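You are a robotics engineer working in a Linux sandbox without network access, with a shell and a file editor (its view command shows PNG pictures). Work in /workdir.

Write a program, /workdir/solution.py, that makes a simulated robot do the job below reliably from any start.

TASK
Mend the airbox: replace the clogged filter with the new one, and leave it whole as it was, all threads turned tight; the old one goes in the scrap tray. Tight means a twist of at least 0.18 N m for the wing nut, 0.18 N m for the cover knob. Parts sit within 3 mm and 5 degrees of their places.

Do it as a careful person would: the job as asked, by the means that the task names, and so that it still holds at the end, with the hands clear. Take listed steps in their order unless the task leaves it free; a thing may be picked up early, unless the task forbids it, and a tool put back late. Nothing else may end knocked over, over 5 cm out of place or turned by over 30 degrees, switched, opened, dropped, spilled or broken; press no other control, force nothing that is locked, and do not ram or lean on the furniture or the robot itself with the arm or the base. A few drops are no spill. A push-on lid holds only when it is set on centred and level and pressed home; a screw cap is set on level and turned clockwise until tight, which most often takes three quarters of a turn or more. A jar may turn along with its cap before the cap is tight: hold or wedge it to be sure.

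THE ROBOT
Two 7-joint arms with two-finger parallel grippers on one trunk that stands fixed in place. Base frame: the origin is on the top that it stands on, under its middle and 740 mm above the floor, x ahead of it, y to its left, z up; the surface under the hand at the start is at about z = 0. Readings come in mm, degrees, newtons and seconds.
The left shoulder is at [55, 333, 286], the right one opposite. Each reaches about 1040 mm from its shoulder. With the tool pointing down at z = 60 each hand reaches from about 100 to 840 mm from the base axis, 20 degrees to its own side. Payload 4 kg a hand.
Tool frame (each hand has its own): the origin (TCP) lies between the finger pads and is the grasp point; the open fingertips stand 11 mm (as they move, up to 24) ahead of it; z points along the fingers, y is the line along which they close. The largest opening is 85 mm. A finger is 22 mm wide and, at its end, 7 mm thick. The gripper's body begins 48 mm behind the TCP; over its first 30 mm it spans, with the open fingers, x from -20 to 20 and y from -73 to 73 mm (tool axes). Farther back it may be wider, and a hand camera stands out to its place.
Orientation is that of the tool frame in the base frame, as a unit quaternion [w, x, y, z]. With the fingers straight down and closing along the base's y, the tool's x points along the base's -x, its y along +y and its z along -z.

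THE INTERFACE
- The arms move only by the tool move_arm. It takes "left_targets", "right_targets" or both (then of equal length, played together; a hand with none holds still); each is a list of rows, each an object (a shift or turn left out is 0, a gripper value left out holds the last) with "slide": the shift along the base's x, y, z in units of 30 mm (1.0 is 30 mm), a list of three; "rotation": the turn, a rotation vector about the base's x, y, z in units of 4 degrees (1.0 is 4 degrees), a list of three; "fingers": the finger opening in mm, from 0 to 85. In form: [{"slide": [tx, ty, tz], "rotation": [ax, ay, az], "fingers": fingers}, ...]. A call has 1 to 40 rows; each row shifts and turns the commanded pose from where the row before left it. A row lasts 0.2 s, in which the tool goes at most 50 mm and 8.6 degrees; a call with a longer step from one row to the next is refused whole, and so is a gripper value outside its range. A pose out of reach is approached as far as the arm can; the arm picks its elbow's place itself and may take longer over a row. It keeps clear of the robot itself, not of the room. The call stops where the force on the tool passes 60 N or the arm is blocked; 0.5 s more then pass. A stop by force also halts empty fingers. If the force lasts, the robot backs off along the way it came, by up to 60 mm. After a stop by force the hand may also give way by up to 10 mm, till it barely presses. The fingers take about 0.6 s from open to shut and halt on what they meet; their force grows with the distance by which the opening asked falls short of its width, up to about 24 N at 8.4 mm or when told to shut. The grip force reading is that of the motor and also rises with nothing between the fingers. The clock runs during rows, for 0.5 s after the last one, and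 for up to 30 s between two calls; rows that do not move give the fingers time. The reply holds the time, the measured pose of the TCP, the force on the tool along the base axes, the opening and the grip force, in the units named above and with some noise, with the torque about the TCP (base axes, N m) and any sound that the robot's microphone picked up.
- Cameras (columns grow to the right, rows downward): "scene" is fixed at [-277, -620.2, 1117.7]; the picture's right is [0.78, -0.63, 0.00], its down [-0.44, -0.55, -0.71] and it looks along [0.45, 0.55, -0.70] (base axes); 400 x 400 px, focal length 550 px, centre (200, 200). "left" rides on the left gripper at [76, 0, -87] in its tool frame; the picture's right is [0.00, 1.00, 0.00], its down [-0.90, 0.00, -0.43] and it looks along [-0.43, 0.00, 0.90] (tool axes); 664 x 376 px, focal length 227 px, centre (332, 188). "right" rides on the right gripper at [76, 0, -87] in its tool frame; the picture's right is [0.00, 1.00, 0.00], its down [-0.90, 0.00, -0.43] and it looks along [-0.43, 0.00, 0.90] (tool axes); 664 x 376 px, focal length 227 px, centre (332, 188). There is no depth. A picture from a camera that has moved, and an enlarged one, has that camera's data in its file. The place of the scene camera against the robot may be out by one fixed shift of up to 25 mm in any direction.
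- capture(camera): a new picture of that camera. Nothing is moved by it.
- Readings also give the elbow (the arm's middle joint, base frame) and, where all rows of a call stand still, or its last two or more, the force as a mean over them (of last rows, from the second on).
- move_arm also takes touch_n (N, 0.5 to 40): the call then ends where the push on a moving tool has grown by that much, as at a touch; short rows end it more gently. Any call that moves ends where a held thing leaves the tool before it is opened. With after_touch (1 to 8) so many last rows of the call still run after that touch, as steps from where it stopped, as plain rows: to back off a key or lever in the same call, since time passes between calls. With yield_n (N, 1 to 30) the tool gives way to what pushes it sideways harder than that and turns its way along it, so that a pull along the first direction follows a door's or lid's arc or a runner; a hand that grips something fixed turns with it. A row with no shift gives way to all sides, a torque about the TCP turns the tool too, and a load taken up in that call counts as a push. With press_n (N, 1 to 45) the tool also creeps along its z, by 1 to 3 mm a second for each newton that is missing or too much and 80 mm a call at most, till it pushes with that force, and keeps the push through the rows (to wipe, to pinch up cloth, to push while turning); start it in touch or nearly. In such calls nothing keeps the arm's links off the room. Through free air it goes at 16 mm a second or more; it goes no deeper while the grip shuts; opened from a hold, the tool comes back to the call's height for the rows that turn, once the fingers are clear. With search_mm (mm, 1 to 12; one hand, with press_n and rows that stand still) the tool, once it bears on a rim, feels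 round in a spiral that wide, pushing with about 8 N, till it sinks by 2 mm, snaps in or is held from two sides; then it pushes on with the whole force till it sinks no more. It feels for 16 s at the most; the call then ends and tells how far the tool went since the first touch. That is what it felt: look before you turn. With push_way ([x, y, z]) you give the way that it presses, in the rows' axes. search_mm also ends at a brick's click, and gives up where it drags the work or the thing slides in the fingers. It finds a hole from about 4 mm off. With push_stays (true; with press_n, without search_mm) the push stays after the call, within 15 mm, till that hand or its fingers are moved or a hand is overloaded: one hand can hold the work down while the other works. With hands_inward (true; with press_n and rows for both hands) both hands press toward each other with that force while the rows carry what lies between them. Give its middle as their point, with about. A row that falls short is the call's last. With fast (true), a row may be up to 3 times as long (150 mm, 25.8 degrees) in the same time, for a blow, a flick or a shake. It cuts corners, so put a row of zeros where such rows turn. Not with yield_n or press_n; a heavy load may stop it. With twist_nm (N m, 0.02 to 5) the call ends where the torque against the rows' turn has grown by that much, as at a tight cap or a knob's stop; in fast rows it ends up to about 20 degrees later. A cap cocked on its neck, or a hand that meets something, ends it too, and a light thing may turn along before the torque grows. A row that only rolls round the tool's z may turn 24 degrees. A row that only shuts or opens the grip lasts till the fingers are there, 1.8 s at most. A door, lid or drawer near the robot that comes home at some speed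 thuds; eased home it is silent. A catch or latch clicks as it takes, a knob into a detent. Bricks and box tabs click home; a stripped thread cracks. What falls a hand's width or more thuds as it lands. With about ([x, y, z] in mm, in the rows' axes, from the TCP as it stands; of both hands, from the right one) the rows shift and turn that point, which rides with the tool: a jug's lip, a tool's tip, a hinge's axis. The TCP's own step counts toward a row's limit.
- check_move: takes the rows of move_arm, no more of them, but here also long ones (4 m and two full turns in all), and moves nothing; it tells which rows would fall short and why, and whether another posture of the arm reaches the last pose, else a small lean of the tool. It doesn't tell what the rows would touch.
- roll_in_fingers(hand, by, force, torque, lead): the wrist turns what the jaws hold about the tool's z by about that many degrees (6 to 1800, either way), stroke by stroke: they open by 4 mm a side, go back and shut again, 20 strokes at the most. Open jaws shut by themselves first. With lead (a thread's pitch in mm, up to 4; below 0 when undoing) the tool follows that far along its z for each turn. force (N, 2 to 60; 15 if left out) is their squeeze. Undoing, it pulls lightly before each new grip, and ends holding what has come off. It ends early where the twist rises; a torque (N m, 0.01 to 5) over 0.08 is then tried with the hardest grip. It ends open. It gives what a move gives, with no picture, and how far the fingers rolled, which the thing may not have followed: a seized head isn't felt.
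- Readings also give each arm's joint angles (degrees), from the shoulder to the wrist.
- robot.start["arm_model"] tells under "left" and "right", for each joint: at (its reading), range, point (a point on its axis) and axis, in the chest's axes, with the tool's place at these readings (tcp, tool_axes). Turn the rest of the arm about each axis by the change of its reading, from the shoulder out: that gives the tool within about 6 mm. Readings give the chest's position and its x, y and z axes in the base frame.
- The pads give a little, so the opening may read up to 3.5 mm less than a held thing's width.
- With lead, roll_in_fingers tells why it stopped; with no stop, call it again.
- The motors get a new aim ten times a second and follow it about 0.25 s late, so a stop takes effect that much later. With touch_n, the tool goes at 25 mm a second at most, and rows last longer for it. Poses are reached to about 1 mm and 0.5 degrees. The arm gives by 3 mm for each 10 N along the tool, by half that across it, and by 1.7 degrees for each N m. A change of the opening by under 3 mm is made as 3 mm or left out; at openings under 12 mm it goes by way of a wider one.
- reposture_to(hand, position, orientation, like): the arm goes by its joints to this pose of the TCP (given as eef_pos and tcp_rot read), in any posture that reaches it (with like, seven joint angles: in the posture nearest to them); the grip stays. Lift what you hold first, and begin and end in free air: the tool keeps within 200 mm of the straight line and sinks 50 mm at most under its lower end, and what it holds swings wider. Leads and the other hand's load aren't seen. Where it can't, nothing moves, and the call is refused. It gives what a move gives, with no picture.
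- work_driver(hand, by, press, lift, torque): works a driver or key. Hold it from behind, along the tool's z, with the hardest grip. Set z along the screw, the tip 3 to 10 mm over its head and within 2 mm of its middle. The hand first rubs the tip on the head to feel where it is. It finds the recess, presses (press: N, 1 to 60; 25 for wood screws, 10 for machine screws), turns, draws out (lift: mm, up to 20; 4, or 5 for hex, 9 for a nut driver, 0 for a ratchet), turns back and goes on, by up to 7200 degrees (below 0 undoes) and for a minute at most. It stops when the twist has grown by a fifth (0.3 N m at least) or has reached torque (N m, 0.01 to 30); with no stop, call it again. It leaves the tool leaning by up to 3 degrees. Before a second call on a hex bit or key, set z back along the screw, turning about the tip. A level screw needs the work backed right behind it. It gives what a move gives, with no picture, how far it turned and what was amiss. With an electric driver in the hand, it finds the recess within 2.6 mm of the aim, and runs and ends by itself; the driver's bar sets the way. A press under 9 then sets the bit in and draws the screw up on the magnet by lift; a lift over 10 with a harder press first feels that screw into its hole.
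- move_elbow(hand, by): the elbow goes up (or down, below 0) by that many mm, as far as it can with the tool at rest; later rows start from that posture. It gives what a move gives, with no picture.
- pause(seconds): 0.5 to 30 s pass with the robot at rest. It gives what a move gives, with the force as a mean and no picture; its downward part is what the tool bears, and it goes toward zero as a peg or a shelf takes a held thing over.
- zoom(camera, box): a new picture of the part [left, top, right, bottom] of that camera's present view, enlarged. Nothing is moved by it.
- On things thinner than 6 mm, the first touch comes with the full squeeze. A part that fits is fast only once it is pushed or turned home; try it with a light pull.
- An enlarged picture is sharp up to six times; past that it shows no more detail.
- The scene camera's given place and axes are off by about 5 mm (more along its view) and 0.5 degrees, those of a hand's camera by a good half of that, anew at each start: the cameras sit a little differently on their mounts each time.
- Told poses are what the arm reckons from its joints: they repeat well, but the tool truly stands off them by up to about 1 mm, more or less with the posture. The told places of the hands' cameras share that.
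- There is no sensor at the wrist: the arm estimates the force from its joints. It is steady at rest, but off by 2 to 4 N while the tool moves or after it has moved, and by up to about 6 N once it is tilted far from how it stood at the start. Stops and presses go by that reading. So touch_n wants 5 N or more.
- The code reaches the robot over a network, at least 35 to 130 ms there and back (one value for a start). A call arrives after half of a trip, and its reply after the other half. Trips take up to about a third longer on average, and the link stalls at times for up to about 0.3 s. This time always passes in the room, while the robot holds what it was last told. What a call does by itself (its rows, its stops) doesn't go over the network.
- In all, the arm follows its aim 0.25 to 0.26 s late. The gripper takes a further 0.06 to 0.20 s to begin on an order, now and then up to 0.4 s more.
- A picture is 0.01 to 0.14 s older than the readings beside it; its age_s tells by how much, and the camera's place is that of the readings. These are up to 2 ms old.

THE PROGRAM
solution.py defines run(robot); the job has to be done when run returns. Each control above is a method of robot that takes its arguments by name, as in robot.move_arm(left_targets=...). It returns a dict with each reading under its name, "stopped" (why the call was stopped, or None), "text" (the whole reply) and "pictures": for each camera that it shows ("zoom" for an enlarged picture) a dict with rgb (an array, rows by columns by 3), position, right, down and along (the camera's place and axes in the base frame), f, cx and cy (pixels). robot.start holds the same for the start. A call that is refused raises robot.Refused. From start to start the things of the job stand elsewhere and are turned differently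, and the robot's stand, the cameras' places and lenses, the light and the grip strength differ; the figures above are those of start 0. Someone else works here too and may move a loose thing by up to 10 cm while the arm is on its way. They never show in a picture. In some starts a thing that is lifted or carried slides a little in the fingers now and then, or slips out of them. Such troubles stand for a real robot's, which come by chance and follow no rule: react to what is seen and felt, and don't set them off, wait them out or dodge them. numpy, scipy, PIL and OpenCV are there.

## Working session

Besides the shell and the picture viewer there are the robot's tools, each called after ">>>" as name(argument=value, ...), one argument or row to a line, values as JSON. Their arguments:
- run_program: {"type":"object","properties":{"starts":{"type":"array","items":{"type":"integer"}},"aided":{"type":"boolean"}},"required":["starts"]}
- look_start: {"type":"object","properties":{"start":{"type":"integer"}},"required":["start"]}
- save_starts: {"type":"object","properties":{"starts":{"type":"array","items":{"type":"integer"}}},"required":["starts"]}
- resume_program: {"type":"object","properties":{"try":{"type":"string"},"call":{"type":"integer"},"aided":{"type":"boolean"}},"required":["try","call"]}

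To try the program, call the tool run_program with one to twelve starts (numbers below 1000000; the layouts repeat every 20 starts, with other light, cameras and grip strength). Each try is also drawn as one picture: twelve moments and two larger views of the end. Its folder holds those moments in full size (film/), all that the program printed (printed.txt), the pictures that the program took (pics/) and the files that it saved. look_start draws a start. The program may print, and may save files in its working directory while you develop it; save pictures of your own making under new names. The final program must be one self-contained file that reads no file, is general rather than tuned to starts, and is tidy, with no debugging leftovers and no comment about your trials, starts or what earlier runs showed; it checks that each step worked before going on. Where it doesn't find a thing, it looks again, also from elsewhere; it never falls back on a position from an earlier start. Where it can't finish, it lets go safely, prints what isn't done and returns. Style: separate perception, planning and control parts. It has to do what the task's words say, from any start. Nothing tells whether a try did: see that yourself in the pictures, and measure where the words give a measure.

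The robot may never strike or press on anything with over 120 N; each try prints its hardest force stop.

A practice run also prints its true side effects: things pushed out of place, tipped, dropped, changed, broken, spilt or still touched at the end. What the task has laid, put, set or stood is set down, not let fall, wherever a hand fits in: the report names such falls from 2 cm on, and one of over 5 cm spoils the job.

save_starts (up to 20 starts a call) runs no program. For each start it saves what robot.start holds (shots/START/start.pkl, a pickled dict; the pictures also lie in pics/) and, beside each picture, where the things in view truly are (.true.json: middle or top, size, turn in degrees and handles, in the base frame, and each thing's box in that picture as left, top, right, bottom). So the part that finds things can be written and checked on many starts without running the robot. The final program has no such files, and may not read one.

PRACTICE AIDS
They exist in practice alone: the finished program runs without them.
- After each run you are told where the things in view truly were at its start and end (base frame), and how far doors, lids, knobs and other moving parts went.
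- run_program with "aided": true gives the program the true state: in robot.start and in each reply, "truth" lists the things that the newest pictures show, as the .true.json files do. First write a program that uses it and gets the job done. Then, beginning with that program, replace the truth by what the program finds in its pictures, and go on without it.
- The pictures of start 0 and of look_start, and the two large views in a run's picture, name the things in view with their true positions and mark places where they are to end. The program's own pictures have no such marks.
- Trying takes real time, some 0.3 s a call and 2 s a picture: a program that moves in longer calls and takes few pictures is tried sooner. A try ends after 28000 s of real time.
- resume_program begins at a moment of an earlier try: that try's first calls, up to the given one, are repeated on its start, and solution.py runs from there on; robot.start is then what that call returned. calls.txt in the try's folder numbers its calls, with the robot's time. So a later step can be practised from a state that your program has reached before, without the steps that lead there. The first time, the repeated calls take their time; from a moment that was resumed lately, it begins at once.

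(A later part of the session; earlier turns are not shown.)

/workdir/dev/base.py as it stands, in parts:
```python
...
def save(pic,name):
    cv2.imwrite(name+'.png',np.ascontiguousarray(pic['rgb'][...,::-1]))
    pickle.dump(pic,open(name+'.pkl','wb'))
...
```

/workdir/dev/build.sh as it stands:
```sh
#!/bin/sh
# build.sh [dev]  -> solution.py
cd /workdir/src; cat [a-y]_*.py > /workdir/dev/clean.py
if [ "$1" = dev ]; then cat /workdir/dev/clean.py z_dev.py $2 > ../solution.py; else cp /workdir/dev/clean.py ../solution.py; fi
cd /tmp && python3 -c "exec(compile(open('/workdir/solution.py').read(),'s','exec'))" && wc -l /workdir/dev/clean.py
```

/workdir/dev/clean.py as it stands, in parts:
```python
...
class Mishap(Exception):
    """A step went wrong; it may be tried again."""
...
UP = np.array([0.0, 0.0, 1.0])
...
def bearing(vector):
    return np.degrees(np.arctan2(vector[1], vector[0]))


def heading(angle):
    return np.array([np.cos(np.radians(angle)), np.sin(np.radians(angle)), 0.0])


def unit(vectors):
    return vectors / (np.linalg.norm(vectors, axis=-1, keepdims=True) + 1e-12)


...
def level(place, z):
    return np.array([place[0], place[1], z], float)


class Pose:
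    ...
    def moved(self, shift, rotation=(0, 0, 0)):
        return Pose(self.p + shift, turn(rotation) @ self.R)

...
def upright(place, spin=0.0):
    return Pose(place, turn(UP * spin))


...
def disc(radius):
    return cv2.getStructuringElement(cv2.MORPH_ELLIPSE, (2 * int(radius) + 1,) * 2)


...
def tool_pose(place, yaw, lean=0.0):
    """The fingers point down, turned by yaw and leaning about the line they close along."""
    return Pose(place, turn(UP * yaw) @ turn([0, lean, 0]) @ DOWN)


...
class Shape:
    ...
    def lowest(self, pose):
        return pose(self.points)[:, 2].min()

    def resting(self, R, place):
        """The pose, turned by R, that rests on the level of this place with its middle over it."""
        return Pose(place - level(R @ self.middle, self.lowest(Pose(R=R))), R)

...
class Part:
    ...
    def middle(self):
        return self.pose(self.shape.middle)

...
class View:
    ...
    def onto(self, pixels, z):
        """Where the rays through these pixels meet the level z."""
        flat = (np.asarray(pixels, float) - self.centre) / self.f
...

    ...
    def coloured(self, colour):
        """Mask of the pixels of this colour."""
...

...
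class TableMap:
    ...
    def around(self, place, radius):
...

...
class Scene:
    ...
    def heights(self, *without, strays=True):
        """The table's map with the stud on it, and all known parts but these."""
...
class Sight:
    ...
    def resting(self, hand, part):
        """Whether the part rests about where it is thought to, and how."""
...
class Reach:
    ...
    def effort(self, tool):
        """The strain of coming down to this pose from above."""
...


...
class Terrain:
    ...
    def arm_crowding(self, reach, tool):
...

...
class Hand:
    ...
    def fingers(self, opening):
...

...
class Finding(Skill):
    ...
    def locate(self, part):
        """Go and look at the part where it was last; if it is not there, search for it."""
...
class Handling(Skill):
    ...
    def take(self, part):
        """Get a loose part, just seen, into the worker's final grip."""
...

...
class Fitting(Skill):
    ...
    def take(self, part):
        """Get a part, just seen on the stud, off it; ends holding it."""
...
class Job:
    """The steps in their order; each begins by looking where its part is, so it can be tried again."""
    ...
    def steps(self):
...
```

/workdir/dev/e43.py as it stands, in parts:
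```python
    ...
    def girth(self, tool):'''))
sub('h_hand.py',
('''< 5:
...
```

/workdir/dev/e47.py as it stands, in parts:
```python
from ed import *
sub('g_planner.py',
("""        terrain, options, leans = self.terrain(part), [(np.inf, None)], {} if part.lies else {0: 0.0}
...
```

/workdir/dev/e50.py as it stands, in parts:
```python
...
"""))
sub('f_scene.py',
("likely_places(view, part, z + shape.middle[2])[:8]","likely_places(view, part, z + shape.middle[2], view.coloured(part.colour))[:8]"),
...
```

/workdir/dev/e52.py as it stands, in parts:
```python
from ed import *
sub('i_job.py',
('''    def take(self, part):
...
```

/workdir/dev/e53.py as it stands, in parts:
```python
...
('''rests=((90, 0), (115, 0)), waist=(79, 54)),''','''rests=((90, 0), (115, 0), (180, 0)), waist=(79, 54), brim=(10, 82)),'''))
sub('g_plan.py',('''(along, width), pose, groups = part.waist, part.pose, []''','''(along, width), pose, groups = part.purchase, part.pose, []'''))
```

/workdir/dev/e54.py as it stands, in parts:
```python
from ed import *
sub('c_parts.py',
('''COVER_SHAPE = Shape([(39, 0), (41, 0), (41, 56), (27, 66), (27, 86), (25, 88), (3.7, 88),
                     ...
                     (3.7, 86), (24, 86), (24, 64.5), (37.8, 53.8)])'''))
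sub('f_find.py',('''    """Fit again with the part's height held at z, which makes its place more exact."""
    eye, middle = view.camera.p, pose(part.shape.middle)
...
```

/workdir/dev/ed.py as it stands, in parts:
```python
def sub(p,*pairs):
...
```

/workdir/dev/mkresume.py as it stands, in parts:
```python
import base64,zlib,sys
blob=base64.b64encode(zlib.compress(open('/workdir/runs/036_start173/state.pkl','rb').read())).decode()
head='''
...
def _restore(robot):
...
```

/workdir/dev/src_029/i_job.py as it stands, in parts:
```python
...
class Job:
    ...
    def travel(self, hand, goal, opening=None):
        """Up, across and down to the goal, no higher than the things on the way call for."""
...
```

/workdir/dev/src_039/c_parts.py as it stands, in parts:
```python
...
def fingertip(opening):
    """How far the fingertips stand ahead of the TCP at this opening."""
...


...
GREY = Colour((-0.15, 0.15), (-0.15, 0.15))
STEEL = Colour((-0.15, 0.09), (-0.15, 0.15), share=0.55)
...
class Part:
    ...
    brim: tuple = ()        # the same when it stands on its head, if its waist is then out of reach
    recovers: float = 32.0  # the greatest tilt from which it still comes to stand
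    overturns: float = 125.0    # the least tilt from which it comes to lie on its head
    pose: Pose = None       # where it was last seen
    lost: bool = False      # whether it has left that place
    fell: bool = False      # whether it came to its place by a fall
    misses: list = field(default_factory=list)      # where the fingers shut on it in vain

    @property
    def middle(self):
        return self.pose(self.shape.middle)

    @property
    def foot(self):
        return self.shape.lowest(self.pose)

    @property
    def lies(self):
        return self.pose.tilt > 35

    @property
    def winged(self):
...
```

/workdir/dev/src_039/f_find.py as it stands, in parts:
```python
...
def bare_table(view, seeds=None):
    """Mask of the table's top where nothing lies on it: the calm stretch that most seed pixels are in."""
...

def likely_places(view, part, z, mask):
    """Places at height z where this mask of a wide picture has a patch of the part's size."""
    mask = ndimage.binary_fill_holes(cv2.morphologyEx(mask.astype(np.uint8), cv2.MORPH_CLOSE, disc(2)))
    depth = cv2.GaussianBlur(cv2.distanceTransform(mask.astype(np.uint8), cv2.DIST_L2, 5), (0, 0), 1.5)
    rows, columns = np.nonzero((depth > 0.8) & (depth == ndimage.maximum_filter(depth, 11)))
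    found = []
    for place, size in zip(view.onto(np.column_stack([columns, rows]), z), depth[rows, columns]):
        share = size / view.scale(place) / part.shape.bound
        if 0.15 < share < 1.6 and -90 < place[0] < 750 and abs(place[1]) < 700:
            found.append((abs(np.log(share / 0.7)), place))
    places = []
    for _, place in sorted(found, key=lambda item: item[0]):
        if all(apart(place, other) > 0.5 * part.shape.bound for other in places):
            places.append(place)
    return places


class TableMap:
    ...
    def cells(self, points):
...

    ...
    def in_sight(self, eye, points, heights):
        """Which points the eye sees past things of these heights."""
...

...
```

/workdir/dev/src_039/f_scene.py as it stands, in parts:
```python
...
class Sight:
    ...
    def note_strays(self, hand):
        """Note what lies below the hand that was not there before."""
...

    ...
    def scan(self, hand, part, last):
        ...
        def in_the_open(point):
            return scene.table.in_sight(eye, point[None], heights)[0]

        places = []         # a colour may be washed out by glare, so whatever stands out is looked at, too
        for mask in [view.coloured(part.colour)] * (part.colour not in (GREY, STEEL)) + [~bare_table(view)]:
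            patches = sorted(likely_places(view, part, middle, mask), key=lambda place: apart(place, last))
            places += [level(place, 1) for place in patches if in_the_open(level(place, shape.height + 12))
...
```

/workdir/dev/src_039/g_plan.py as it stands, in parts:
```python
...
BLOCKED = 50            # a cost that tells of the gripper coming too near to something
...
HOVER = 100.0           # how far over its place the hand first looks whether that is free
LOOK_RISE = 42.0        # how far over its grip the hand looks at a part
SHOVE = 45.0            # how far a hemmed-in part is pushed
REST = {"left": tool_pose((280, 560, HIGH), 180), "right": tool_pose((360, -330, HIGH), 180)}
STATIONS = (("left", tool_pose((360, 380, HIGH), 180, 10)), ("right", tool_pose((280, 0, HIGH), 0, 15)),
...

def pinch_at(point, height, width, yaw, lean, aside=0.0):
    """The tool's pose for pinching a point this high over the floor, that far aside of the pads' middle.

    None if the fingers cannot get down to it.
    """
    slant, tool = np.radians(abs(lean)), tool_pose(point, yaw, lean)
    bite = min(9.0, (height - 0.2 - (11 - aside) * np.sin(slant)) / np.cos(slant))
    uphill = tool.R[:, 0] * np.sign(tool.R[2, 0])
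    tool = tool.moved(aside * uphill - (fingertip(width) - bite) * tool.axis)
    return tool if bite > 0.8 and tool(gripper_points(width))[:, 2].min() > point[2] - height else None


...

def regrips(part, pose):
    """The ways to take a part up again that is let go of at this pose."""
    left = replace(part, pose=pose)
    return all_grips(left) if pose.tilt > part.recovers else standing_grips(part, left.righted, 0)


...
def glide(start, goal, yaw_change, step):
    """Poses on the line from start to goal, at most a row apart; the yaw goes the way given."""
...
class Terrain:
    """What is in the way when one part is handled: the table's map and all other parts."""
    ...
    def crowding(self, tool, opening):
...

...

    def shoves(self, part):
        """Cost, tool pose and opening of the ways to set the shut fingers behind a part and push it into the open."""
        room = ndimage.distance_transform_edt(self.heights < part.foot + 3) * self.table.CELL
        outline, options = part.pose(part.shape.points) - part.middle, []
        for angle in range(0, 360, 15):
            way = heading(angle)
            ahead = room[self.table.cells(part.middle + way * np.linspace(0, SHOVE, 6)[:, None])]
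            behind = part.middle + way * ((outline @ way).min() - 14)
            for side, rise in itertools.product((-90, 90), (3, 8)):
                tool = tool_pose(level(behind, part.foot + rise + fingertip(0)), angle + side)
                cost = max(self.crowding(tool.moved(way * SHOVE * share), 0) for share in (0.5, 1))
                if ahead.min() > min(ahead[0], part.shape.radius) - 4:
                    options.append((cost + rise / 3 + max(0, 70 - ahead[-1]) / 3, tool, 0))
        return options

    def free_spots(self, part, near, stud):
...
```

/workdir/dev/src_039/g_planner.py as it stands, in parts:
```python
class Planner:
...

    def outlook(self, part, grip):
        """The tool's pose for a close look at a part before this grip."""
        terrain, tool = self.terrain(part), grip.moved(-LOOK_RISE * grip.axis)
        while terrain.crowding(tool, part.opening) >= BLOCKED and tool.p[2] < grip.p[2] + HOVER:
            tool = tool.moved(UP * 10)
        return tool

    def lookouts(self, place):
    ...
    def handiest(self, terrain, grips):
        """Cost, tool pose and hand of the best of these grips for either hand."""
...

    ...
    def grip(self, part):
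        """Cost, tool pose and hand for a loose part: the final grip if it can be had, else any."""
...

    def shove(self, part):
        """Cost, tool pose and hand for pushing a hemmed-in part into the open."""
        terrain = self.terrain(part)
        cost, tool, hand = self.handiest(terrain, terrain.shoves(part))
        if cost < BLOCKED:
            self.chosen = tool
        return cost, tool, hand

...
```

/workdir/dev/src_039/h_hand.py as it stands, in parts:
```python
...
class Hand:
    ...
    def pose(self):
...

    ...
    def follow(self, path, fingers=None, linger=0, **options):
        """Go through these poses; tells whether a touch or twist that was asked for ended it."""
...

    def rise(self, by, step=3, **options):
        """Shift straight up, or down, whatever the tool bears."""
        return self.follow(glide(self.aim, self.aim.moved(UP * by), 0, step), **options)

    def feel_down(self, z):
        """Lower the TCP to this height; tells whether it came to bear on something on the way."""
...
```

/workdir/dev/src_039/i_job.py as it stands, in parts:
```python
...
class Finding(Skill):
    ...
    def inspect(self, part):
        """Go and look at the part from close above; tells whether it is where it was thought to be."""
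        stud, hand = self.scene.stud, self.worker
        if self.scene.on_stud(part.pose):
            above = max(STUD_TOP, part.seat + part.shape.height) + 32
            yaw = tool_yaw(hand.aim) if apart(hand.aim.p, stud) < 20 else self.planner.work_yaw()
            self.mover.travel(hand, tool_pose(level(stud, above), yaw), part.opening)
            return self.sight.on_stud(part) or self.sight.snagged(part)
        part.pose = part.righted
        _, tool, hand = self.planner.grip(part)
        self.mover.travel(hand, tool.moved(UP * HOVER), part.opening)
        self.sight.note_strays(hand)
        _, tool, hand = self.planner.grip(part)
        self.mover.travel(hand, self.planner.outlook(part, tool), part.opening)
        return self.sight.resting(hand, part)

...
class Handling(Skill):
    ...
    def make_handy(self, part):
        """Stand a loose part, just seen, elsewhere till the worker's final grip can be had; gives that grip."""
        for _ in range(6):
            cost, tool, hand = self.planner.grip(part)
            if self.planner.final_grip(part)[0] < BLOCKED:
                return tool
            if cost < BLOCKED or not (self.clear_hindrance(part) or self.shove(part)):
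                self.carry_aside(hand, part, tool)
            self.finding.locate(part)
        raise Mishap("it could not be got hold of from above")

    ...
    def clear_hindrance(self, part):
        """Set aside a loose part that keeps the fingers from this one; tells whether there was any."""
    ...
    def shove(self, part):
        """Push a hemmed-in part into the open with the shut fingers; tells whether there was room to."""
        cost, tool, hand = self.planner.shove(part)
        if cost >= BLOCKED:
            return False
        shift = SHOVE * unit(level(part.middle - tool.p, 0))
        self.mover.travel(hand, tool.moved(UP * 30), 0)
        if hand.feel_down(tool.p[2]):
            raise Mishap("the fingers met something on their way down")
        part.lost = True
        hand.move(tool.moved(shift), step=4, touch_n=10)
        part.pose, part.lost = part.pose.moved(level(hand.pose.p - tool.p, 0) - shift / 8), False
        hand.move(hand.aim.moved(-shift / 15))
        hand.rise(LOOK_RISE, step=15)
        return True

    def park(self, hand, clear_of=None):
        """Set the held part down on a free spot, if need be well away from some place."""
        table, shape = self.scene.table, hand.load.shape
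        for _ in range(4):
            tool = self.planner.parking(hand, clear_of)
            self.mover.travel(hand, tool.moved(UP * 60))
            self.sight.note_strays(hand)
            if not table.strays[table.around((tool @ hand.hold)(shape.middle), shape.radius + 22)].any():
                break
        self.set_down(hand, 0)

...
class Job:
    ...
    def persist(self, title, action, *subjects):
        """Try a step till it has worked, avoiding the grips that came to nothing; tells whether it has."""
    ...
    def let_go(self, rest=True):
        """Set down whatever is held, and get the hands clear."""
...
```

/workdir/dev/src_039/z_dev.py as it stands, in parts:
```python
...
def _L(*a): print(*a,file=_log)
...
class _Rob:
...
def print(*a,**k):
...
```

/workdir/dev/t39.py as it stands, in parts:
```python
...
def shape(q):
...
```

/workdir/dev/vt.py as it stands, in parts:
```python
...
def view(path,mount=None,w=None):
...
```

View /workdir/dev/v.png

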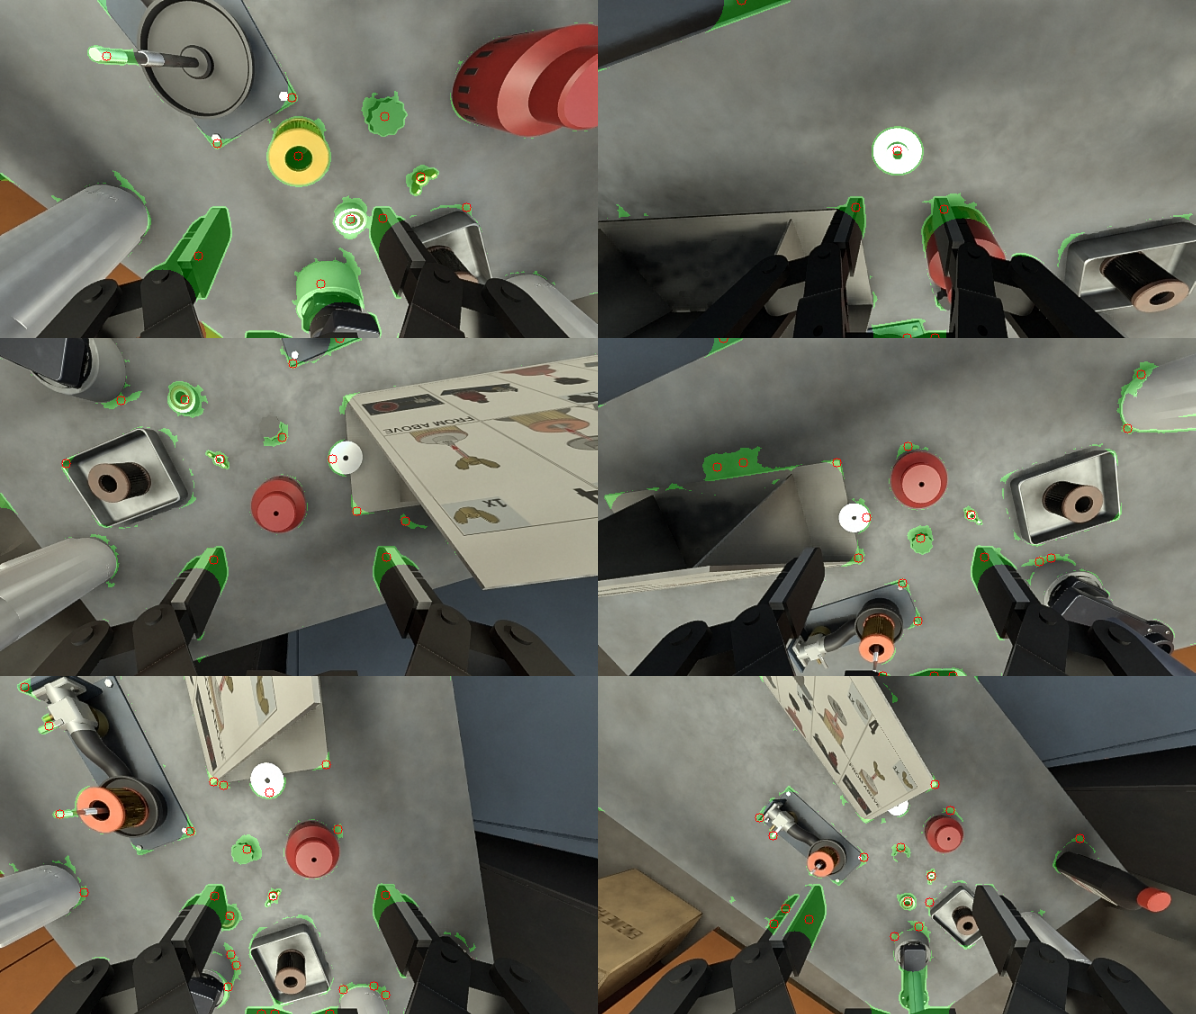

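```bash
cd /workdir/dev && cat > e55.py <<'EOF'
from ed import *
sub('f_find.py',('''def likely_places(view, part, z, mask):''','''def bulges(view, mask, radius):
    """What sticks out of the large patches of a wide picture's mask, up to this radius on the table."""
    scale = view.scale(view.onto(view.centre[None], 0)[0])
    return cv2.morphologyEx(mask.astype(np.uint8), cv2.MORPH_TOPHAT, disc(radius * scale))


def likely_places(view, part, z, mask):'''))
sub('f_scene.py',('''            return scene.table.in_sight(eye, point[None], heights)[0]

        places = []         # a colour may be washed out by glare, so whatever stands out is looked at, too
        for mask in [view.coloured(part.colour)] * (part.colour not in (GREY, STEEL)) + [~bare_table(view)]:
''','''            near_side = point + shape.radius * unit(level(eye - point, 0))
            return scene.table.in_sight(eye, np.array([point, near_side]), heights).any()

        places, covered = [], ~bare_table(view)     # glare may wash a colour out, so all that stands out is tried
        masks = [view.coloured(part.colour), covered, bulges(view, covered, 1.6 * shape.bound)]
        for mask in masks[part.colour in (GREY, STEEL):]:
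'''))
sub('g_plan.py',('''SHOVE = 45.0            # how far a hemmed-in part is pushed
''','''SLIDE = 45.0            # how far a hemmed-in part is pushed or drawn
INREACH = 55.0          # how far the fingers go in aslant, by feel, to draw a part out
'''),
('''def regrips(part, pose):''','''def vantages(part):
    """Cost, tool pose and opening of the ways to look at a part aslant."""
    aims = [tool_pose(part.middle, yaw, lean) for yaw in range(0, 360, 30) for lean in (-25, 25, 40)]
    return [(gap / 20, aim.moved(-(part.shape.bound + gap) * aim.axis), part.opening)
            for aim in aims for gap in (45, 85, 125)]


def regrips(part, pose):'''),
('''    def shoves(self, part):
        """Cost, tool pose and opening of the ways to set the shut fingers behind a part and push it into the open."""
        room = ndimage.distance_transform_edt(self.heights < part.foot + 3) * self.table.CELL
        outline, options = part.pose(part.shape.points) - part.middle, []
        for angle in range(0, 360, 15):
            way = heading(angle)
            ahead = room[self.table.cells(part.middle + way * np.linspace(0, SHOVE, 6)[:, None])]
            behind = part.middle + way * ((outline @ way).min() - 14)
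            for side, rise in itertools.product((-90, 90), (3, 8)):
                tool = tool_pose(level(behind, part.foot + rise + fingertip(0)), angle + side)
                cost = max(self.crowding(tool.moved(way * SHOVE * share), 0) for share in (0.5, 1))
                if ahead.min() > min(ahead[0], part.shape.radius) - 4:
                    options.append((cost + rise / 3 + max(0, 70 - ahead[-1]) / 3, tool, 0))
        return options
''','''    def runways(self, part):
        """Cost and direction of the ways along which a part can slide into the open."""
        room = ndimage.distance_transform_edt(self.heights < part.foot + 3) * self.table.CELL
        for way in map(heading, range(0, 360, 15)):
            ahead = room[self.table.cells(part.middle + way * np.linspace(0, SLIDE, 6)[:, None])]
            if ahead.min() > min(ahead[0], part.shape.radius) - 4:
                yield max(0, 70 - ahead[-1]) / 3, way

    def shoves(self, part):
        """Cost, tool pose and opening of the ways to set the shut fingers behind a part, to push it."""
        outline, options = part.pose(part.shape.points) - part.middle, []
        for (cost, way), side, rise in itertools.product(self.runways(part), (-90, 90), (3, 8)):
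            behind = part.middle + way * ((outline @ way).min() - 14)
            tool = tool_pose(level(behind, part.foot + rise + fingertip(0)), bearing(way) + side)
            cost += max(self.crowding(tool.moved(way * SLIDE * share), 0) for share in (0.5, 1))
            options.append((cost + rise / 3, tool, 0))
        return options

    def drags(self, part):
        """Cost, tool pose and opening of the ways to point the shut fingers aslant at a part's top, to draw it."""
        options = []
        for (cost, way), lean in itertools.product(self.runways(part), (-45, -30, 30, 45)):
            tool = tool_pose(level(part.middle, part.top + 6), bearing(way * lean), lean)
            tool = tool.moved(11 * uphill(tool) - fingertip(0) * tool.axis)
            cost += self.crowding(tool.moved(way * SLIDE), 0)
            options.append((cost, tool.moved(-INREACH * tool.axis), 0))
        return options
'''),
('''    uphill = tool.R[:, 0] * np.sign(tool.R[2, 0])
    tool = tool.moved(aside * uphill - (fingertip(width) - bite) * tool.axis)
''','''    tool = tool.moved(aside * uphill(tool) - (fingertip(width) - bite) * tool.axis)
'''),
('''def pinch_at(point''','''def uphill(tool):
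    """The direction across the pads of a leaning tool that rises."""
    return tool.R[:, 0] * np.sign(tool.R[2, 0])


def pinch_at(point'''))
sub('c_parts.py',('''    @property
    def lies(self):''','''    @property
    def top(self):
        return self.pose(self.shape.points)[:, 2].max()

    @property
    def lies(self):'''))
sub('g_planner.py',('''    def outlook(self, part, grip):
        """The tool's pose for a close look at a part before this grip."""
        terrain, tool = self.terrain(part), grip.moved(-LOOK_RISE * grip.axis)
        while terrain.crowding(tool, part.opening) >= BLOCKED and tool.p[2] < grip.p[2] + HOVER:
            tool = tool.moved(UP * 10)
        return tool
''','''    def outlook(self, part):
        """Hand and tool pose for a close look at a part: over its grip if there is room, else from aside."""
        terrain, (_, grip, hand) = self.terrain(part), self.grip(part)
        for rise in range(0, 70, 10):
            tool = grip.moved(UP * rise - LOOK_RISE * grip.axis)
            if terrain.crowding(tool, part.opening) < BLOCKED:
                return hand, tool
        cost, aslant, other = self.handiest(terrain, vantages(part))
        return (other, aslant) if cost < BLOCKED else (hand, tool)
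'''),
('''    def shove(self, part):
        """Cost, tool pose and hand for pushing a hemmed-in part into the open."""
        terrain = self.terrain(part)
        cost, tool, hand = self.handiest(terrain, terrain.shoves(part))
''','''    def slide(self, part, means):
        """Cost, tool pose and hand for sliding a hemmed-in part into the open by shoves or by drags."""
        terrain = self.terrain(part)
        cost, tool, hand = self.handiest(terrain, means(terrain, part))
'''))
sub('h_hand.py',('''    def rise(self, by, step=3, **options):
        """Shift straight up, or down, whatever the tool bears."""
        return self.follow(glide(self.aim, self.aim.moved(UP * by), 0, step), **options)
''','''    def shift(self, by, step=3, **options):
        """Go straight on by this vector, whatever the tool bears."""
        return self.follow(glide(self.aim, self.aim.moved(by), 0, step), **options)

    def rise(self, by, step=3, **options):
        return self.shift(UP * by, step, **options)
'''))
sub('i_job.py',('''        _, tool, hand = self.planner.grip(part)
        self.mover.travel(hand, tool.moved(UP * HOVER), part.opening)
        self.sight.note_strays(hand)
        _, tool, hand = self.planner.grip(part)
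        self.mover.travel(hand, self.planner.outlook(part, tool), part.opening)
''','''        hand, tool = self.planner.outlook(part)
        self.mover.travel(hand, tool.moved(UP * (HOVER - LOOK_RISE)), part.opening)
        self.sight.note_strays(hand)
        hand, tool = self.planner.outlook(part)
        self.mover.travel(hand, tool, part.opening)
'''),
('''not (self.clear_hindrance(part) or self.shove(part)):''','''not (self.clear_hindrance(part) or self.shove(part) or self.drag(part)):'''),
('''        cost, tool, hand = self.planner.shove(part)
''','''        cost, tool, hand = self.planner.slide(part, Terrain.shoves)
'''),
('''shift = SHOVE * unit''','''shift = SLIDE * unit'''),
('''    def park(self, hand, clear_of=None):''','''    def drag(self, part):
        """Draw a part out from under something with the fingertips; tells whether there was room to."""
        cost, tool, hand = self.planner.slide(part, Terrain.drags)
        if cost >= BLOCKED:
            return False
        shift = -SLIDE * unit(level(tool.axis, 0))
        self.mover.travel(hand, tool, 0)
        if not hand.shift(INREACH * tool.axis, touch_n=hand.TOUCH):
            hand.feel_down(hand.aim.p[2] + part.foot - part.top - 6)
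        hand.shift(shift - UP * 1.5)
        part.pose = part.pose.moved(shift)
        hand.shift(-INREACH * tool.axis, step=15)
        return True

    def park(self, hand, clear_of=None):'''))
EOF
python3 e55.py && cd .. && sed -i "s#runs/036_start173/state.pkl'#runs/'+sys.argv[2]+'/state.pkl'#" dev/mkresume.py && cat > dev/body3.txt <<'EOF'
def setup186(job):
    sc=job.scene
    sc.cover.pose=upright(np.array([340,-69,0.])); sc.cover.lost=sc.cover.fell=False
    sc.knob.pose=upright(np.array([280,31,0.])); sc.nut.pose=upright(np.array([221,-50,0.]),-15)
    sc.retainer.pose=upright(job.worker.pose.p*[1,1,0]+UP*140); sc.retainer.lost=sc.retainer.fell=True
def run(robot):
    job=_restore(robot); job.TRIES=3; setup186(job)
    print(job.persist('retainer',job.put_on,job.scene.retainer))
    job.let_go()
EOF
python3 dev/mkresume.py dev/body3.txt 040_start186 && dev/build.sh dev zz_resume.txt; python3 dev/unused.py | grep -v free; sed -n 385,403p runs/039_start186/calls.txt | awk '{printf "%s:%d:%s ", $1,$2,substr($4,1,1)}'
```

```text
2178 /workdir/dev/clean.py
unused []
undefined []
385:656:m 386:656:c 387:657:m 388:657:z 389:658:m 390:661:m 391:663:m 392:664:m 393:664:z 394:667:m 395:669:m 396:671:m 397:672:m 398:673:m 399:674:m 400:675:m 401:678:m 402:680:m 403:681:c 
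```

>>> resume_program(
  try="039_start186",
  call=400,
  aided=true,
)

```text
start 186: the program ran to its end; ended at 900 s after 128 calls; force stops 0; side effects: none; picture: runs/041_start186/film.png
truly, at the start (base frame, mm): new filter middle [362.0, 444.0, 25.0], turned 11.0 degrees; airbox cover middle [283.0, 212.0, 80.0], turned -135.0 degrees; cover knob middle [283.0, 212.0, 136.0], turned -135.0 degrees; scrap tray top [99.0, -141.0, 4.0], turned -135.0 degrees; leaflet middle [592.0, 156.0, 133.0], turned -147.0 degrees; ball bearing middle [141.0, 14.0, 7.0], turned -130.0 degrees; scrap tray middle [99.0, -141.0, 15.0], turned -135.0 degrees
truly, at the end (base frame, mm): new filter middle [283.0, 212.0, 61.0], turned 123.0 degrees; filter retainer middle [283.0, 213.0, 92.0], turned 38.0 degrees; airbox cover middle [340.0, -130.0, 44.0], turned -134.0 degrees; wing nut middle [221.0, -50.0, 10.0], turned -15.0 degrees; cover knob middle [280.0, 31.0, 12.0], turned -133.0 degrees; clogged filter middle [99.0, -142.0, 29.0], turned 135.0 degrees; scrap tray top [99.0, -141.0, 4.0], turned -135.0 degrees; oil bottle middle [240.0, -424.0, 102.0], turned -125.0 degrees
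True
```

```bash
cd /workdir/runs/041_start186 && grep -v "scan retainer met 0\.[0-2]\|NOTICE\|let_go>\|on_level\|scan retainer met 0.0" log.txt | sed 's/put_on>//; s/ J \[[^]]*\] E \[[^]]*\]//; s/pick_up>take>make_handy>//; s/ Mz [^ ]* //; s/col 0.* T/T/' | cut -c1-170 | sed -n '2,200p' | grep -v "travel>\|feel_down>rise>shift 1 " | head -50
```

```text
   v007 fit_resting locate>sightings>scan retainer met 0.76 [407.44  38.77   8.57] tilt 172.6 spin 44 col 1.00 T [408.0, 40.0, 7.0] [-3.0, 18.0] 133.0 170 1.6s
   v009 fit_resting locate>inspect>resting retainer met 0.77 [408.68  38.81   8.22] tilt 149.9 spin -6 col 1.00 T [408.0, 40.0, 7.0] [-3.0, 18.0] 133.0 170 1.2s
#20 t718 r drag>shift 19 [400.4  40.6  59.1] yaw -15 w 0.0 F [-1.5 -0.1 -0.1]
#21 t720 r drag>feel_down>rise>shift 9 [400.6  41.4  36.8] yaw -15 w 0.0 F [-1.2 -1.6  1.7]stopped in row 8 (right hand): the force on the tool changed by as much as was 
#24 t725 r drag>shift 16 [357.6  52.3  35.6] yaw -15 w 0.0 F [ 1.3 -1.3  4.1]
#25 t727 r drag>shift 4 [318.7  62.5  73.3] yaw -15 w 0.0 F [ 0.2 -0.8  0.2]
   v011 fit_resting locate>inspect>resting retainer met 0.68 [364.42  50.02   5.81] tilt 177.8 spin -15 col 1.00 T [365.0, 51.0, 6.0] [0.0, 11.0] 131.0 180 1.1s
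   v013 fit_resting clear_hindrance>locate>inspect>resting cover met 0.64 [339.46 -70.25  44.24] tilt 0.0 spin -0 T [340.0, -69.0, 44.0] [0.0, 88.0] -135.0 0 0.1s
#38 t750 r clear_hindrance>carry_aside>grasp>move 1 [341.8 -70.6 133.2] yaw -60 w 76.0 F [ 0.  -0.3 -0.4]
#39 t753 r clear_hindrance>carry_aside>grasp>feel_down>rise>shift 11 [341.6 -71.2  90.9] yaw -60 w 76.0 F [ 0.7  0.6 -0.7]
#40 t754 r clear_hindrance>carry_aside>grasp>close>fingers 3 [341.6 -70.8  91.9] yaw -60 w 54.0 F [ 0.5  0.  -0.6]
#41 t755 r clear_hindrance>carry_aside>rise>shift 3 [341.4 -70.9 103.6] yaw -60 w 54.0 F [-0.2 -0.1 -1.7]
   v014 recognise clear_hindrance>carry_aside>in_hand cover met [0.68, 0.69, 0.19] [340.74 -69.67  11.9 ] tilt 0.3 spin 0 T [341.0, -69.0, 56.0] [12.0, 100.0] -135.0 0 0.
#45 t759 r clear_hindrance>carry_aside>park>set_down>rise>shift 2 [ 342.4 -132.2  121.6] yaw -60 w 54.0 F [-1.1  0.1 -0.3]
   v016 recognise clear_hindrance>carry_aside>park>set_down>in_hand cover met [0.68, 0.68, 0.19] [ 341.71 -130.93   30.11] tilt 0.3 spin -0 T [342.0, -130.0, 74.0] [30.0,
#47 t762 r clear_hindrance>carry_aside>park>set_down>feel_down>rise>shift 11 [ 342.2 -132.6   91.8] yaw -60 w 54.0 F [ 0.1 -1.5  1.9]stopped in row 10 (right hand): the f
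#50 t765 r clear_hindrance>carry_aside>park>set_down>release>fingers 3 [ 342.4 -132.3   91.6] yaw -60 w 76.8 F [ 0.  -1.3  0.4]
#51 t766 r clear_hindrance>carry_aside>park>set_down>rise>shift 3 [ 342.2 -132.1  133.3] yaw -60 w 76.8 F [ 0.7 -0.7 -0.9]
   v018 fit_resting locate>inspect>resting retainer met 0.77 [364.8   50.06   5.1 ] tilt 179.6 spin 5 col 1.00 T [365.0, 51.0, 6.0] [0.0, 11.0] 131.0 180 1.1s
#62 t795 l carry_aside>grasp>move 1 [358.   43.7  66.1] yaw 45 w 74.4 F [-3.2  2.7  1.3]
#63 t798 l carry_aside>grasp>feel_down>rise>shift 11 [358.1  43.8  24.2] yaw 45 w 74.4 F [-3.1  2.8  2.3]
#64 t800 l carry_aside>grasp>close>fingers 3 [358.1  43.7  24.4] yaw 45 w 51.6 F [-2.9  3.   2.4]
#65 t801 l carry_aside>rise>shift 3 [357.8  43.8  35.6] yaw 45 w 51.6 F [-2.6  2.5  1.4]
   v019 recognise carry_aside>in_hand retainer met [0.62, 0.08, 0.09] [363.43  50.38  22.59] tilt 179.3 spin -14 col 1.00 T [365.0, 51.0, 17.0] [11.0, 23.0] 131.0 179 0.2
#73 t816 l carry_aside>park>set_down>rise>shift 2 [ 487.3 -135.5   60.2] yaw 135 w 51.6 F [-0.5 -1.8  2.7]
   v021 recognise carry_aside>park>set_down>in_hand retainer met [0.57, 0.58, 0.34] [ 496.96 -146.09   53.56] tilt 75.8 spin -173 col 1.00 T [502.0, -149.0, 55.0] [26.0, 
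#75 t817 l carry_aside>park>set_down>move 1 [ 487.4 -135.3   64. ] yaw 135 w 51.6 F [-1.7  0.5  1.3]
#76 t820 l carry_aside>park>set_down>feel_down>rise>shift 12 [ 488.1 -135.9   31. ] yaw 135 w 51.6 F [-2.3 -1.2  3.1]stopped in row 11 (left hand): the force on the tool 
#79 t824 l carry_aside>park>set_down>release>fingers 3 [ 487.7 -135.2   30.4] yaw 135 w 67.6 F [-2.  -1.3  3.4]
#80 t825 l carry_aside>park>set_down>rise>shift 3 [ 487.1 -135.    72.5] yaw 135 w 67.6 F [-1.1 -1.   2.4]
   v023 fit_resting locate>inspect>resting retainer met 0.1 [ 496.13 -132.67   12.61] tilt 144.9 spin 73 col 1.00 T [482.0, -135.0, 6.0] [0.0, 11.0] -133.0 0 1.4s
   v025 fit_resting locate>sightings>scan retainer met 0.76 [ 481.79 -136.28    5.72] tilt 0.0 spin -172 col 1.00 T [482.0, -135.0, 6.0] [0.0, 11.0] -133.0 0 0.3s
   v027 fit_resting locate>inspect>resting retainer met 0.73 [ 481.86 -135.48    6.09] tilt 0.0 spin -172 T [482.0, -135.0, 6.0] [0.0, 11.0] -133.0 0 0.1s
#98 t855 r pick_up>take>grasp>move 1 [ 481.3 -136.    71.1] yaw -142 w 41.6 F [ 0.1  0.4 -0.3]
#99 t858 r pick_up>take>grasp>feel_down>rise>shift 11 [ 481.4 -135.7   28.6] yaw -142 w 41.6 F [-0.5  0.   0. ]
#100 t859 r pick_up>take>grasp>close>fingers 3 [ 481.4 -135.8   28.7] yaw -142 w 23.6 F [ 0.  -0.1  0. ]
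#101 t860 r pick_up>take>rise>shift 3 [ 481.4 -135.9   41.6] yaw -142 w 23.6 F [-0.5 -0.4 -0.9]
   v028 recognise slip_on>in_hand retainer met [0.62, 0.63, 0.21] [ 481.91 -135.99   12.73] tilt 0.6 spin -172 T [483.0, -135.0, 18.0] [13.0, 24.0] -133.0 0 0.3s
   v029 recognise slip_on>in_hand retainer met [0.72, 0.72, 0.72] [282.95 211.26 141.31] tilt 0.3 spin -0 T [283.0, 212.0, 147.0] [141.0, 152.0] 38.0 0 0.1s
#109 t873 r slip_on>move 1 [283.6 212.1 173.3] yaw 30 w 23.6 F [-0.2 -0.2 -0.4]
#110 t874 r slip_on>move 1 [283.6 212.7 172.1] yaw 30 w 23.6 F [ 1.   0.1 -0.6]
#111 t878 r slip_on>feel_down>rise>shift 15 [283.1 212.7 118.3] yaw 30 w 23.6 F [-0.3 -0.7  0.7]stopped in row 15 (right hand): the force on the tool changed by as much a
   v030 recognise slip_on>in_hand retainer met [0.69, 0.69, 0.22] [282.46 212.16  86.13] tilt 0.5 spin -0 T [283.0, 213.0, 92.0] [86.0, 97.0] 38.0 0 0.1s
#115 t882 r release>fingers 3 [283.2 212.7 118.2] yaw 30 w 41.6 F [-0.3 -0.5  0.3]
   v031 recognise locate>inspect>on_stud retainer met [0.7] [282.4  211.87  86.46] tilt 0.0 spin -0 T [283.0, 213.0, 92.0] [86.0, 97.0] 38.0 0 0.1s
#119 t886 r rise>shift 1 [282.4 211.6 179.3] yaw 30 w 42.0 F [ 0.5 -1.5 -0.7]
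PRINT True
```

```bash
cd /workdir && cat > src/zz_edges.txt <<'EOF'

# ---- practice only: leave parts right beside obstacles, to exercise the recovery
import random
def run(robot):
    job=Job(_Rob(robot)); h=job.worker; sc=job.scene
    for s in job.steps()[:8]:
        assert job.persist(*s)
    rng=random.Random(int(h.mount.p[0]*1e6))
    def fetch(part):
        job.finding.locate(part); job.handling.take(part)
    for n,part in enumerate([sc.retainer,sc.nut,sc.knob,sc.retainer,sc.nut,sc.new,sc.retainer]):
        if not job.persist('fetch %s'%part.name,fetch,part): print('FAILED before',n); break
        ter=job.planner.terrain(part); T=sc.table
        big=(T.heights>60)&(np.linalg.norm(T.places-sc.stud[:2],axis=2)>110)
        d=ndimage.distance_transform_edt(~big)*5
        ok=(d>5)&(d<part.shape.radius+22)&(ter.heights==0)&T.around(sc.stud,330)&(T.places[...,0]>90)
        spots=T.places[ok]
        for _ in range(3000):
            spot=spots[rng.randrange(len(spots))]; lean=rng.choice([-45,-30,30,45,60])
            tool=tool_pose(level(spot,rng.uniform(35,80)),rng.uniform(-180,180),lean); tool=tool.moved(-fingertip(part.width)*tool.axis)
            if h.reach.effort(tool)<2.5 and ter.crowding(tool,part.width+16)<BLOCKED and ter.arm_crowding(h.reach,tool)==0 and (ter.heights[T.cells((tool@h.hold)(part.shape.points))]==0).all() and part.shape.lowest(tool@h.hold)>12: break
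        else: print('no spot'); job.handling.park(h); continue
        try:
            job.mover.travel(h,tool); part.pose=h.pose@h.hold; part.lost=True; h.load=None; h.fingers(part.width+16); h.shift(-50*tool.axis,step=10)
        except Mishap as m: print('setup',m)
        job.let_go(rest=False); t0=h.readings['time_s']; _L('DROP',part.name,tool.p,lean)
        def recover(part):
            job.finding.locate(part); _L('FOUND',part.name,part.middle,'tilt %.0f'%part.pose.tilt); _S['tl'].append((*part.middle[:2].astype(int).tolist(),round(part.pose.tilt))); job.handling.take(part); job.handling.park(h)
            if not job.sight.resting(h,part): raise Mishap('not standing')
        _S['tl']=[]; job.TRIES=5; ok=job.persist('  '+part.name,recover,part)
        print(n,part.name,'OK' if ok else 'FAILED',_S['tl'][:2],'%.0fs'%(h.readings['time_s']-t0),''.join(_S.pop('acts',[])))
        if not ok: break
    job.let_go(); np.save('heights.npy',sc.table.heights)
def _note(name):
    f=getattr(Handling,name)
    def _w(self,*a):
        r=f(self,*a)
        if r is not False: _S.setdefault('acts',[]).append(name[:2]+' ')
        return r
    setattr(Handling,name,_w)
for _k in('drag','shove','carry_aside'): _note(_k)
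EOF
dev/build.sh dev zz_edges.txt
```

```text
2178 /workdir/dev/clean.py
```

>>> run_program(
  starts=[26,57,19,5,2,18],
  aided=true,
)

```text
start 26: the program ran to its end; ended at 1409 s after 899 calls; force stops 0; side effects: none; picture: runs/042_start26/film.png
truly, at the start (base frame, mm): new filter middle [362.0, 444.0, 25.0], turned 11.0 degrees; airbox cover middle [283.0, 212.0, 80.0], turned -135.0 degrees; cover knob middle [283.0, 212.0, 136.0], turned -135.0 degrees; scrap tray top [99.0, -141.0, 4.0], turned -135.0 degrees; leaflet middle [592.0, 156.0, 133.0], turned -147.0 degrees; ball bearing middle [141.0, 14.0, 7.0], turned -130.0 degrees
truly, at the end (base frame, mm): new filter middle [241.0, 47.0, 25.0], turned -175.0 degrees; filter retainer middle [301.0, -30.0, 6.0], turned -20.0 degrees; airbox cover middle [381.0, -110.0, 44.0], turned -165.0 degrees; wing nut middle [181.0, 129.0, 10.0], turned 164.0 degrees; cover knob middle [261.0, -109.0, 12.0], turned -57.0 degrees; clogged filter middle [283.0, 212.0, 61.0], turned -135.0 degrees; scrap tray top [99.0, -141.0, 4.0], turned -135.0 degrees; oil bottle middle [240.0, -424.0, 102.0], turned -125.0 degrees
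0 retainer OK [(150, 305, 0)] 69s ca ca 
1 wing nut OK [(389, 412, 0)] 72s ca 
2 cover knob OK [(345, 93, 0)] 76s ca 
3 retainer OK [(372, 40, 0)] 115s ca ca 
  wing nut: the fingers did not close on it squarely
  wing nut: the fingers did not close on it squarely
  wing nut: the fingers did not close on it squarely
4 wing nut OK [(336, 391, 118), (187, 122, 96)] 258s ca ca ca 
5 new filter OK [(344, 78, 0)] 34s 
6 retainer OK [(180, -64, 0)] 36s

start 57: the program ran to its end; ended at 1691 s after 1069 calls; force stops 0; side effects: wa disc on the floor; picture: runs/042_start57/film.png
truly, at the start (base frame, mm): new filter middle [491.0, 378.0, 25.0], turned -119.0 degrees; airbox cover middle [283.0, 212.0, 80.0], turned -135.0 degrees; cover knob middle [283.0, 212.0, 136.0], turned -135.0 degrees; scrap tray top [99.0, -141.0, 4.0], turned -135.0 degrees; leaflet middle [496.0, 39.0, 133.0], turned -151.0 degrees; ball bearing middle [141.0, 14.0, 7.0], turned -130.0 degrees; scrap tray middle [99.0, -141.0, 15.0], turned -135.0 degrees
truly, at the end (base frame, mm): new filter middle [219.0, 70.0, 25.0], turned -119.0 degrees; airbox cover middle [220.0, -50.0, 44.0], turned -135.0 degrees; wing nut middle [199.0, 290.0, 10.0], turned -76.0 degrees; cover knob middle [439.0, 190.0, 12.0], turned -163.0 degrees; clogged filter middle [283.0, 212.0, 61.0], turned -135.0 degrees; scrap tray top [99.0, -141.0, 4.0], turned -135.0 degrees; oil bottle middle [240.0, -424.0, 102.0], turned -125.0 degrees
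take off the retainer: it slipped out of the fingers
fetch retainer: the hand met something on its way down
clearing the right hand: the hand met something on its way down
fetch retainer: it is nowhere to be seen
fetch retainer: it is nowhere to be seen
fetch retainer: it is nowhere to be seen
fetch retainer: it is nowhere to be seen
fetch retainer: it is nowhere to be seen
fetch retainer: it is nowhere to be seen
fetch retainer: it is nowhere to be seen
fetch retainer: it is nowhere to be seen
fetch retainer: it is nowhere to be seen
FAILED before 0

start 19: the program ran to its end; ended at 5774 s after 2198 calls; force stops 0; side effects: none; picture: runs/042_start19/film.png
truly, at the start (base frame, mm): new filter middle [328.0, 445.0, 25.0], turned 108.0 degrees; airbox cover middle [200.0, 100.0, 80.0], turned -90.0 degrees; cover knob middle [200.0, 100.0, 136.0], turned -90.0 degrees; scrap tray top [320.0, -280.0, 4.0], turned -90.0 degrees; spray can middle [640.0, 600.0, 98.0], turned -100.0 degrees; leaflet middle [459.0, 162.0, 133.0], turned -74.0 degrees; ball bearing middle [240.0, -140.0, 7.0], turned -85.0 degrees; scrap tray middle [320.0, -280.0, 15.0], turned -90.0 degrees
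truly, at the end (base frame, mm): new filter middle [182.0, -51.0, 25.0], turned 48.0 degrees; filter retainer middle [319.0, -50.0, 6.0], turned 123.0 degrees; airbox cover middle [521.0, -131.0, 44.0], turned 0.0 degrees; wing nut middle [329.0, 212.0, 7.0], turned -9.0 degrees; cover knob middle [439.0, -171.0, 12.0], turned 139.0 degrees; clogged filter middle [200.0, 100.0, 61.0], turned -129.0 degrees; scrap tray top [320.0, -280.0, 4.0], turned -90.0 degrees; scrap tray middle [320.0, -280.0, 15.0], turned -90.0 degrees
0 retainer OK [(391, -52, 0)] 46s ca 
1 wing nut OK [(333, 151, 0)] 97s dr ca 
  cover knob: the right arm did not get where it was sent
clearing the right hand: it is not to be seen in the fingers
2 cover knob OK [(286, 160, 179), (506, -146, 53)] 178s ca ca 
fetch retainer: it slipped out of the fingers
3 retainer OK [(382, -11, 0)] 130s ca ca 
  wing nut: it could not be got hold of from above
  wing nut: it could not be got hold of from above
  wing nut: it could not be got hold of from above
  wing nut: it could not be got hold of from above
  wing nut: it could not be got hold of from above
4 wing nut FAILED [(317, 220, 0), (318, 194, 118)] 4562s dr dr dr dr dr dr dr dr dr dr dr dr dr dr dr dr dr dr dr dr dr dr dr dr dr dr dr dr dr dr

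start 5: the program ran to its end; ended at 1389 s after 670 calls; force stops 1, the hardest at 60 N; side effects: none; picture: runs/042_start5/film.png
truly, at the start (base frame, mm): new filter middle [243.0, 462.0, 25.0], turned 7.0 degrees; airbox cover middle [250.0, 150.0, 80.0], turned -90.0 degrees; cover knob middle [250.0, 150.0, 136.0], turned -90.0 degrees; scrap tray top [370.0, -230.0, 4.0], turned -90.0 degrees; leaflet middle [516.0, 349.0, 133.0], turned -100.0 degrees; ball bearing middle [290.0, -90.0, 7.0], turned -85.0 degrees; scrap tray middle [370.0, -230.0, 15.0], turned -90.0 degrees
truly, at the end (base frame, mm): new filter middle [400.0, 51.0, 25.0], turned 1.0 degrees; filter retainer middle [541.0, -111.0, 6.0], turned 155.0 degrees; airbox cover middle [319.0, -10.0, 44.0], turned -90.0 degrees; wing nut middle [166.0, 405.0, 7.0], turned 122.0 degrees; cover knob middle [220.0, 10.0, 12.0], turned -119.0 degrees; clogged filter middle [250.0, 150.0, 61.0], turned -90.0 degrees; scrap tray top [370.0, -230.0, 4.0], turned -90.0 degrees; scrap tray middle [370.0, -230.0, 15.0], turned -90.0 degrees
have the new filter at hand: it slipped out of the fingers
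take off the wing nut: it slipped out of the fingers
  retainer: stopped in row 7 (left hand): the force on the tool passed its limit at 60 N (the readings are from after the stop)
0 retainer OK [(315, 361, 0), (520, 50, 0)] 81s ca 
fetch wing nut: it slipped out of the fingers
  wing nut: it is out of reach
  wing nut: it is out of reach
  wing nut: it is out of reach
  wing nut: it is out of reach
  wing nut: it is out of reach
1 wing nut FAILED [(136, 371, 97), (167, 405, 97)] 570s ca dr dr

start 2: the program ran to its end; ended at 1226 s after 783 calls; force stops 0; side effects: none; picture: runs/042_start2/film.png
truly, at the start (base frame, mm): new filter middle [306.0, -39.0, 25.0], turned -51.0 degrees; airbox cover middle [200.0, -50.0, 80.0], turned -90.0 degrees; cover knob middle [200.0, -50.0, 136.0], turned -90.0 degrees; scrap tray top [320.0, -430.0, 4.0], turned -90.0 degrees; leaflet middle [545.0, 149.0, 133.0], turned -79.0 degrees; ball bearing middle [240.0, -290.0, 7.0], turned -85.0 degrees; scrap tray middle [320.0, -430.0, 15.0], turned -90.0 degrees
truly, at the end (base frame, mm): new filter middle [403.0, -210.0, 25.0], turned -77.0 degrees; filter retainer middle [179.0, 209.0, 6.0], turned -14.0 degrees; airbox cover middle [361.0, 70.0, 44.0], turned -90.0 degrees; wing nut middle [341.0, 171.0, 10.0], turned 96.0 degrees; cover knob middle [380.0, -110.0, 12.0], turned -80.0 degrees; clogged filter middle [200.0, -50.0, 61.0], turned -90.0 degrees; scrap tray top [320.0, -430.0, 4.0], turned -90.0 degrees; scrap tray middle [320.0, -430.0, 15.0], turned -90.0 degrees; ball bearing middle [240.0, -290.0, 7.0], turned -85.0 degrees
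take off the retainer: it slipped out of the fingers
0 retainer OK [(112, 98, 0)] 25s ca 
1 wing nut OK [(177, 163, 97)] 69s ca 
2 cover knob OK [(269, 239, 179)] 124s ca ca 
3 retainer OK [(237, 179, 0)] 21s 
4 wing nut OK [(131, 159, 0)] 27s 
5 new filter OK [(148, -328, 0)] 84s dr ca 
  retainer: it slipped out of the fingers
  retainer: it slipped out of the fingers
6 retainer OK [(96, 266, 0), (88, 200, 0)] 104s

start 18: the program ran to its end; ended at 1299 s after 860 calls; force stops 0; side effects: none; picture: runs/042_start18/film.png
truly, at the start (base frame, mm): new filter middle [203.0, 335.0, 25.0], turned -1.0 degrees; airbox cover middle [150.0, 50.0, 80.0], turned -90.0 degrees; cover knob middle [150.0, 50.0, 136.0], turned -90.0 degrees; scrap tray top [270.0, -330.0, 4.0], turned -90.0 degrees; leaflet middle [489.0, 15.0, 133.0], turned -82.0 degrees; ball bearing middle [190.0, -190.0, 7.0], turned -85.0 degrees
truly, at the end (base frame, mm): new filter middle [279.0, 230.0, 25.0], turned 29.0 degrees; filter retainer middle [358.0, 4.0, 6.0], turned 105.0 degrees; airbox cover middle [280.0, 90.0, 44.0], turned -90.0 degrees; wing nut middle [321.0, -109.0, 10.0], turned -16.0 degrees; cover knob middle [200.0, -90.0, 12.0], turned 166.0 degrees; clogged filter middle [150.0, 50.0, 61.0], turned -90.0 degrees; scrap tray top [270.0, -330.0, 4.0], turned -90.0 degrees; oil bottle middle [570.0, -430.0, 102.0], turned -80.0 degrees; scrap tray middle [270.0, -330.0, 15.0], turned -90.0 degrees
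  retainer: it slipped out of the fingers
0 retainer OK [(363, -51, 0), (362, -52, 0)] 97s ca ca 
1 wing nut OK [(381, -55, 0)] 90s dr ca 
2 cover knob OK [(386, -116, 53)] 232s dr dr ca 
  retainer: there is no free spot for it
  retainer: there is no free spot for it
  retainer: there is no free spot for it
  retainer: there is no free spot for it
  retainer: there is no free spot for it
3 retainer FAILED [(358, 3, 0), (358, 4, 0)] 237s ca
```

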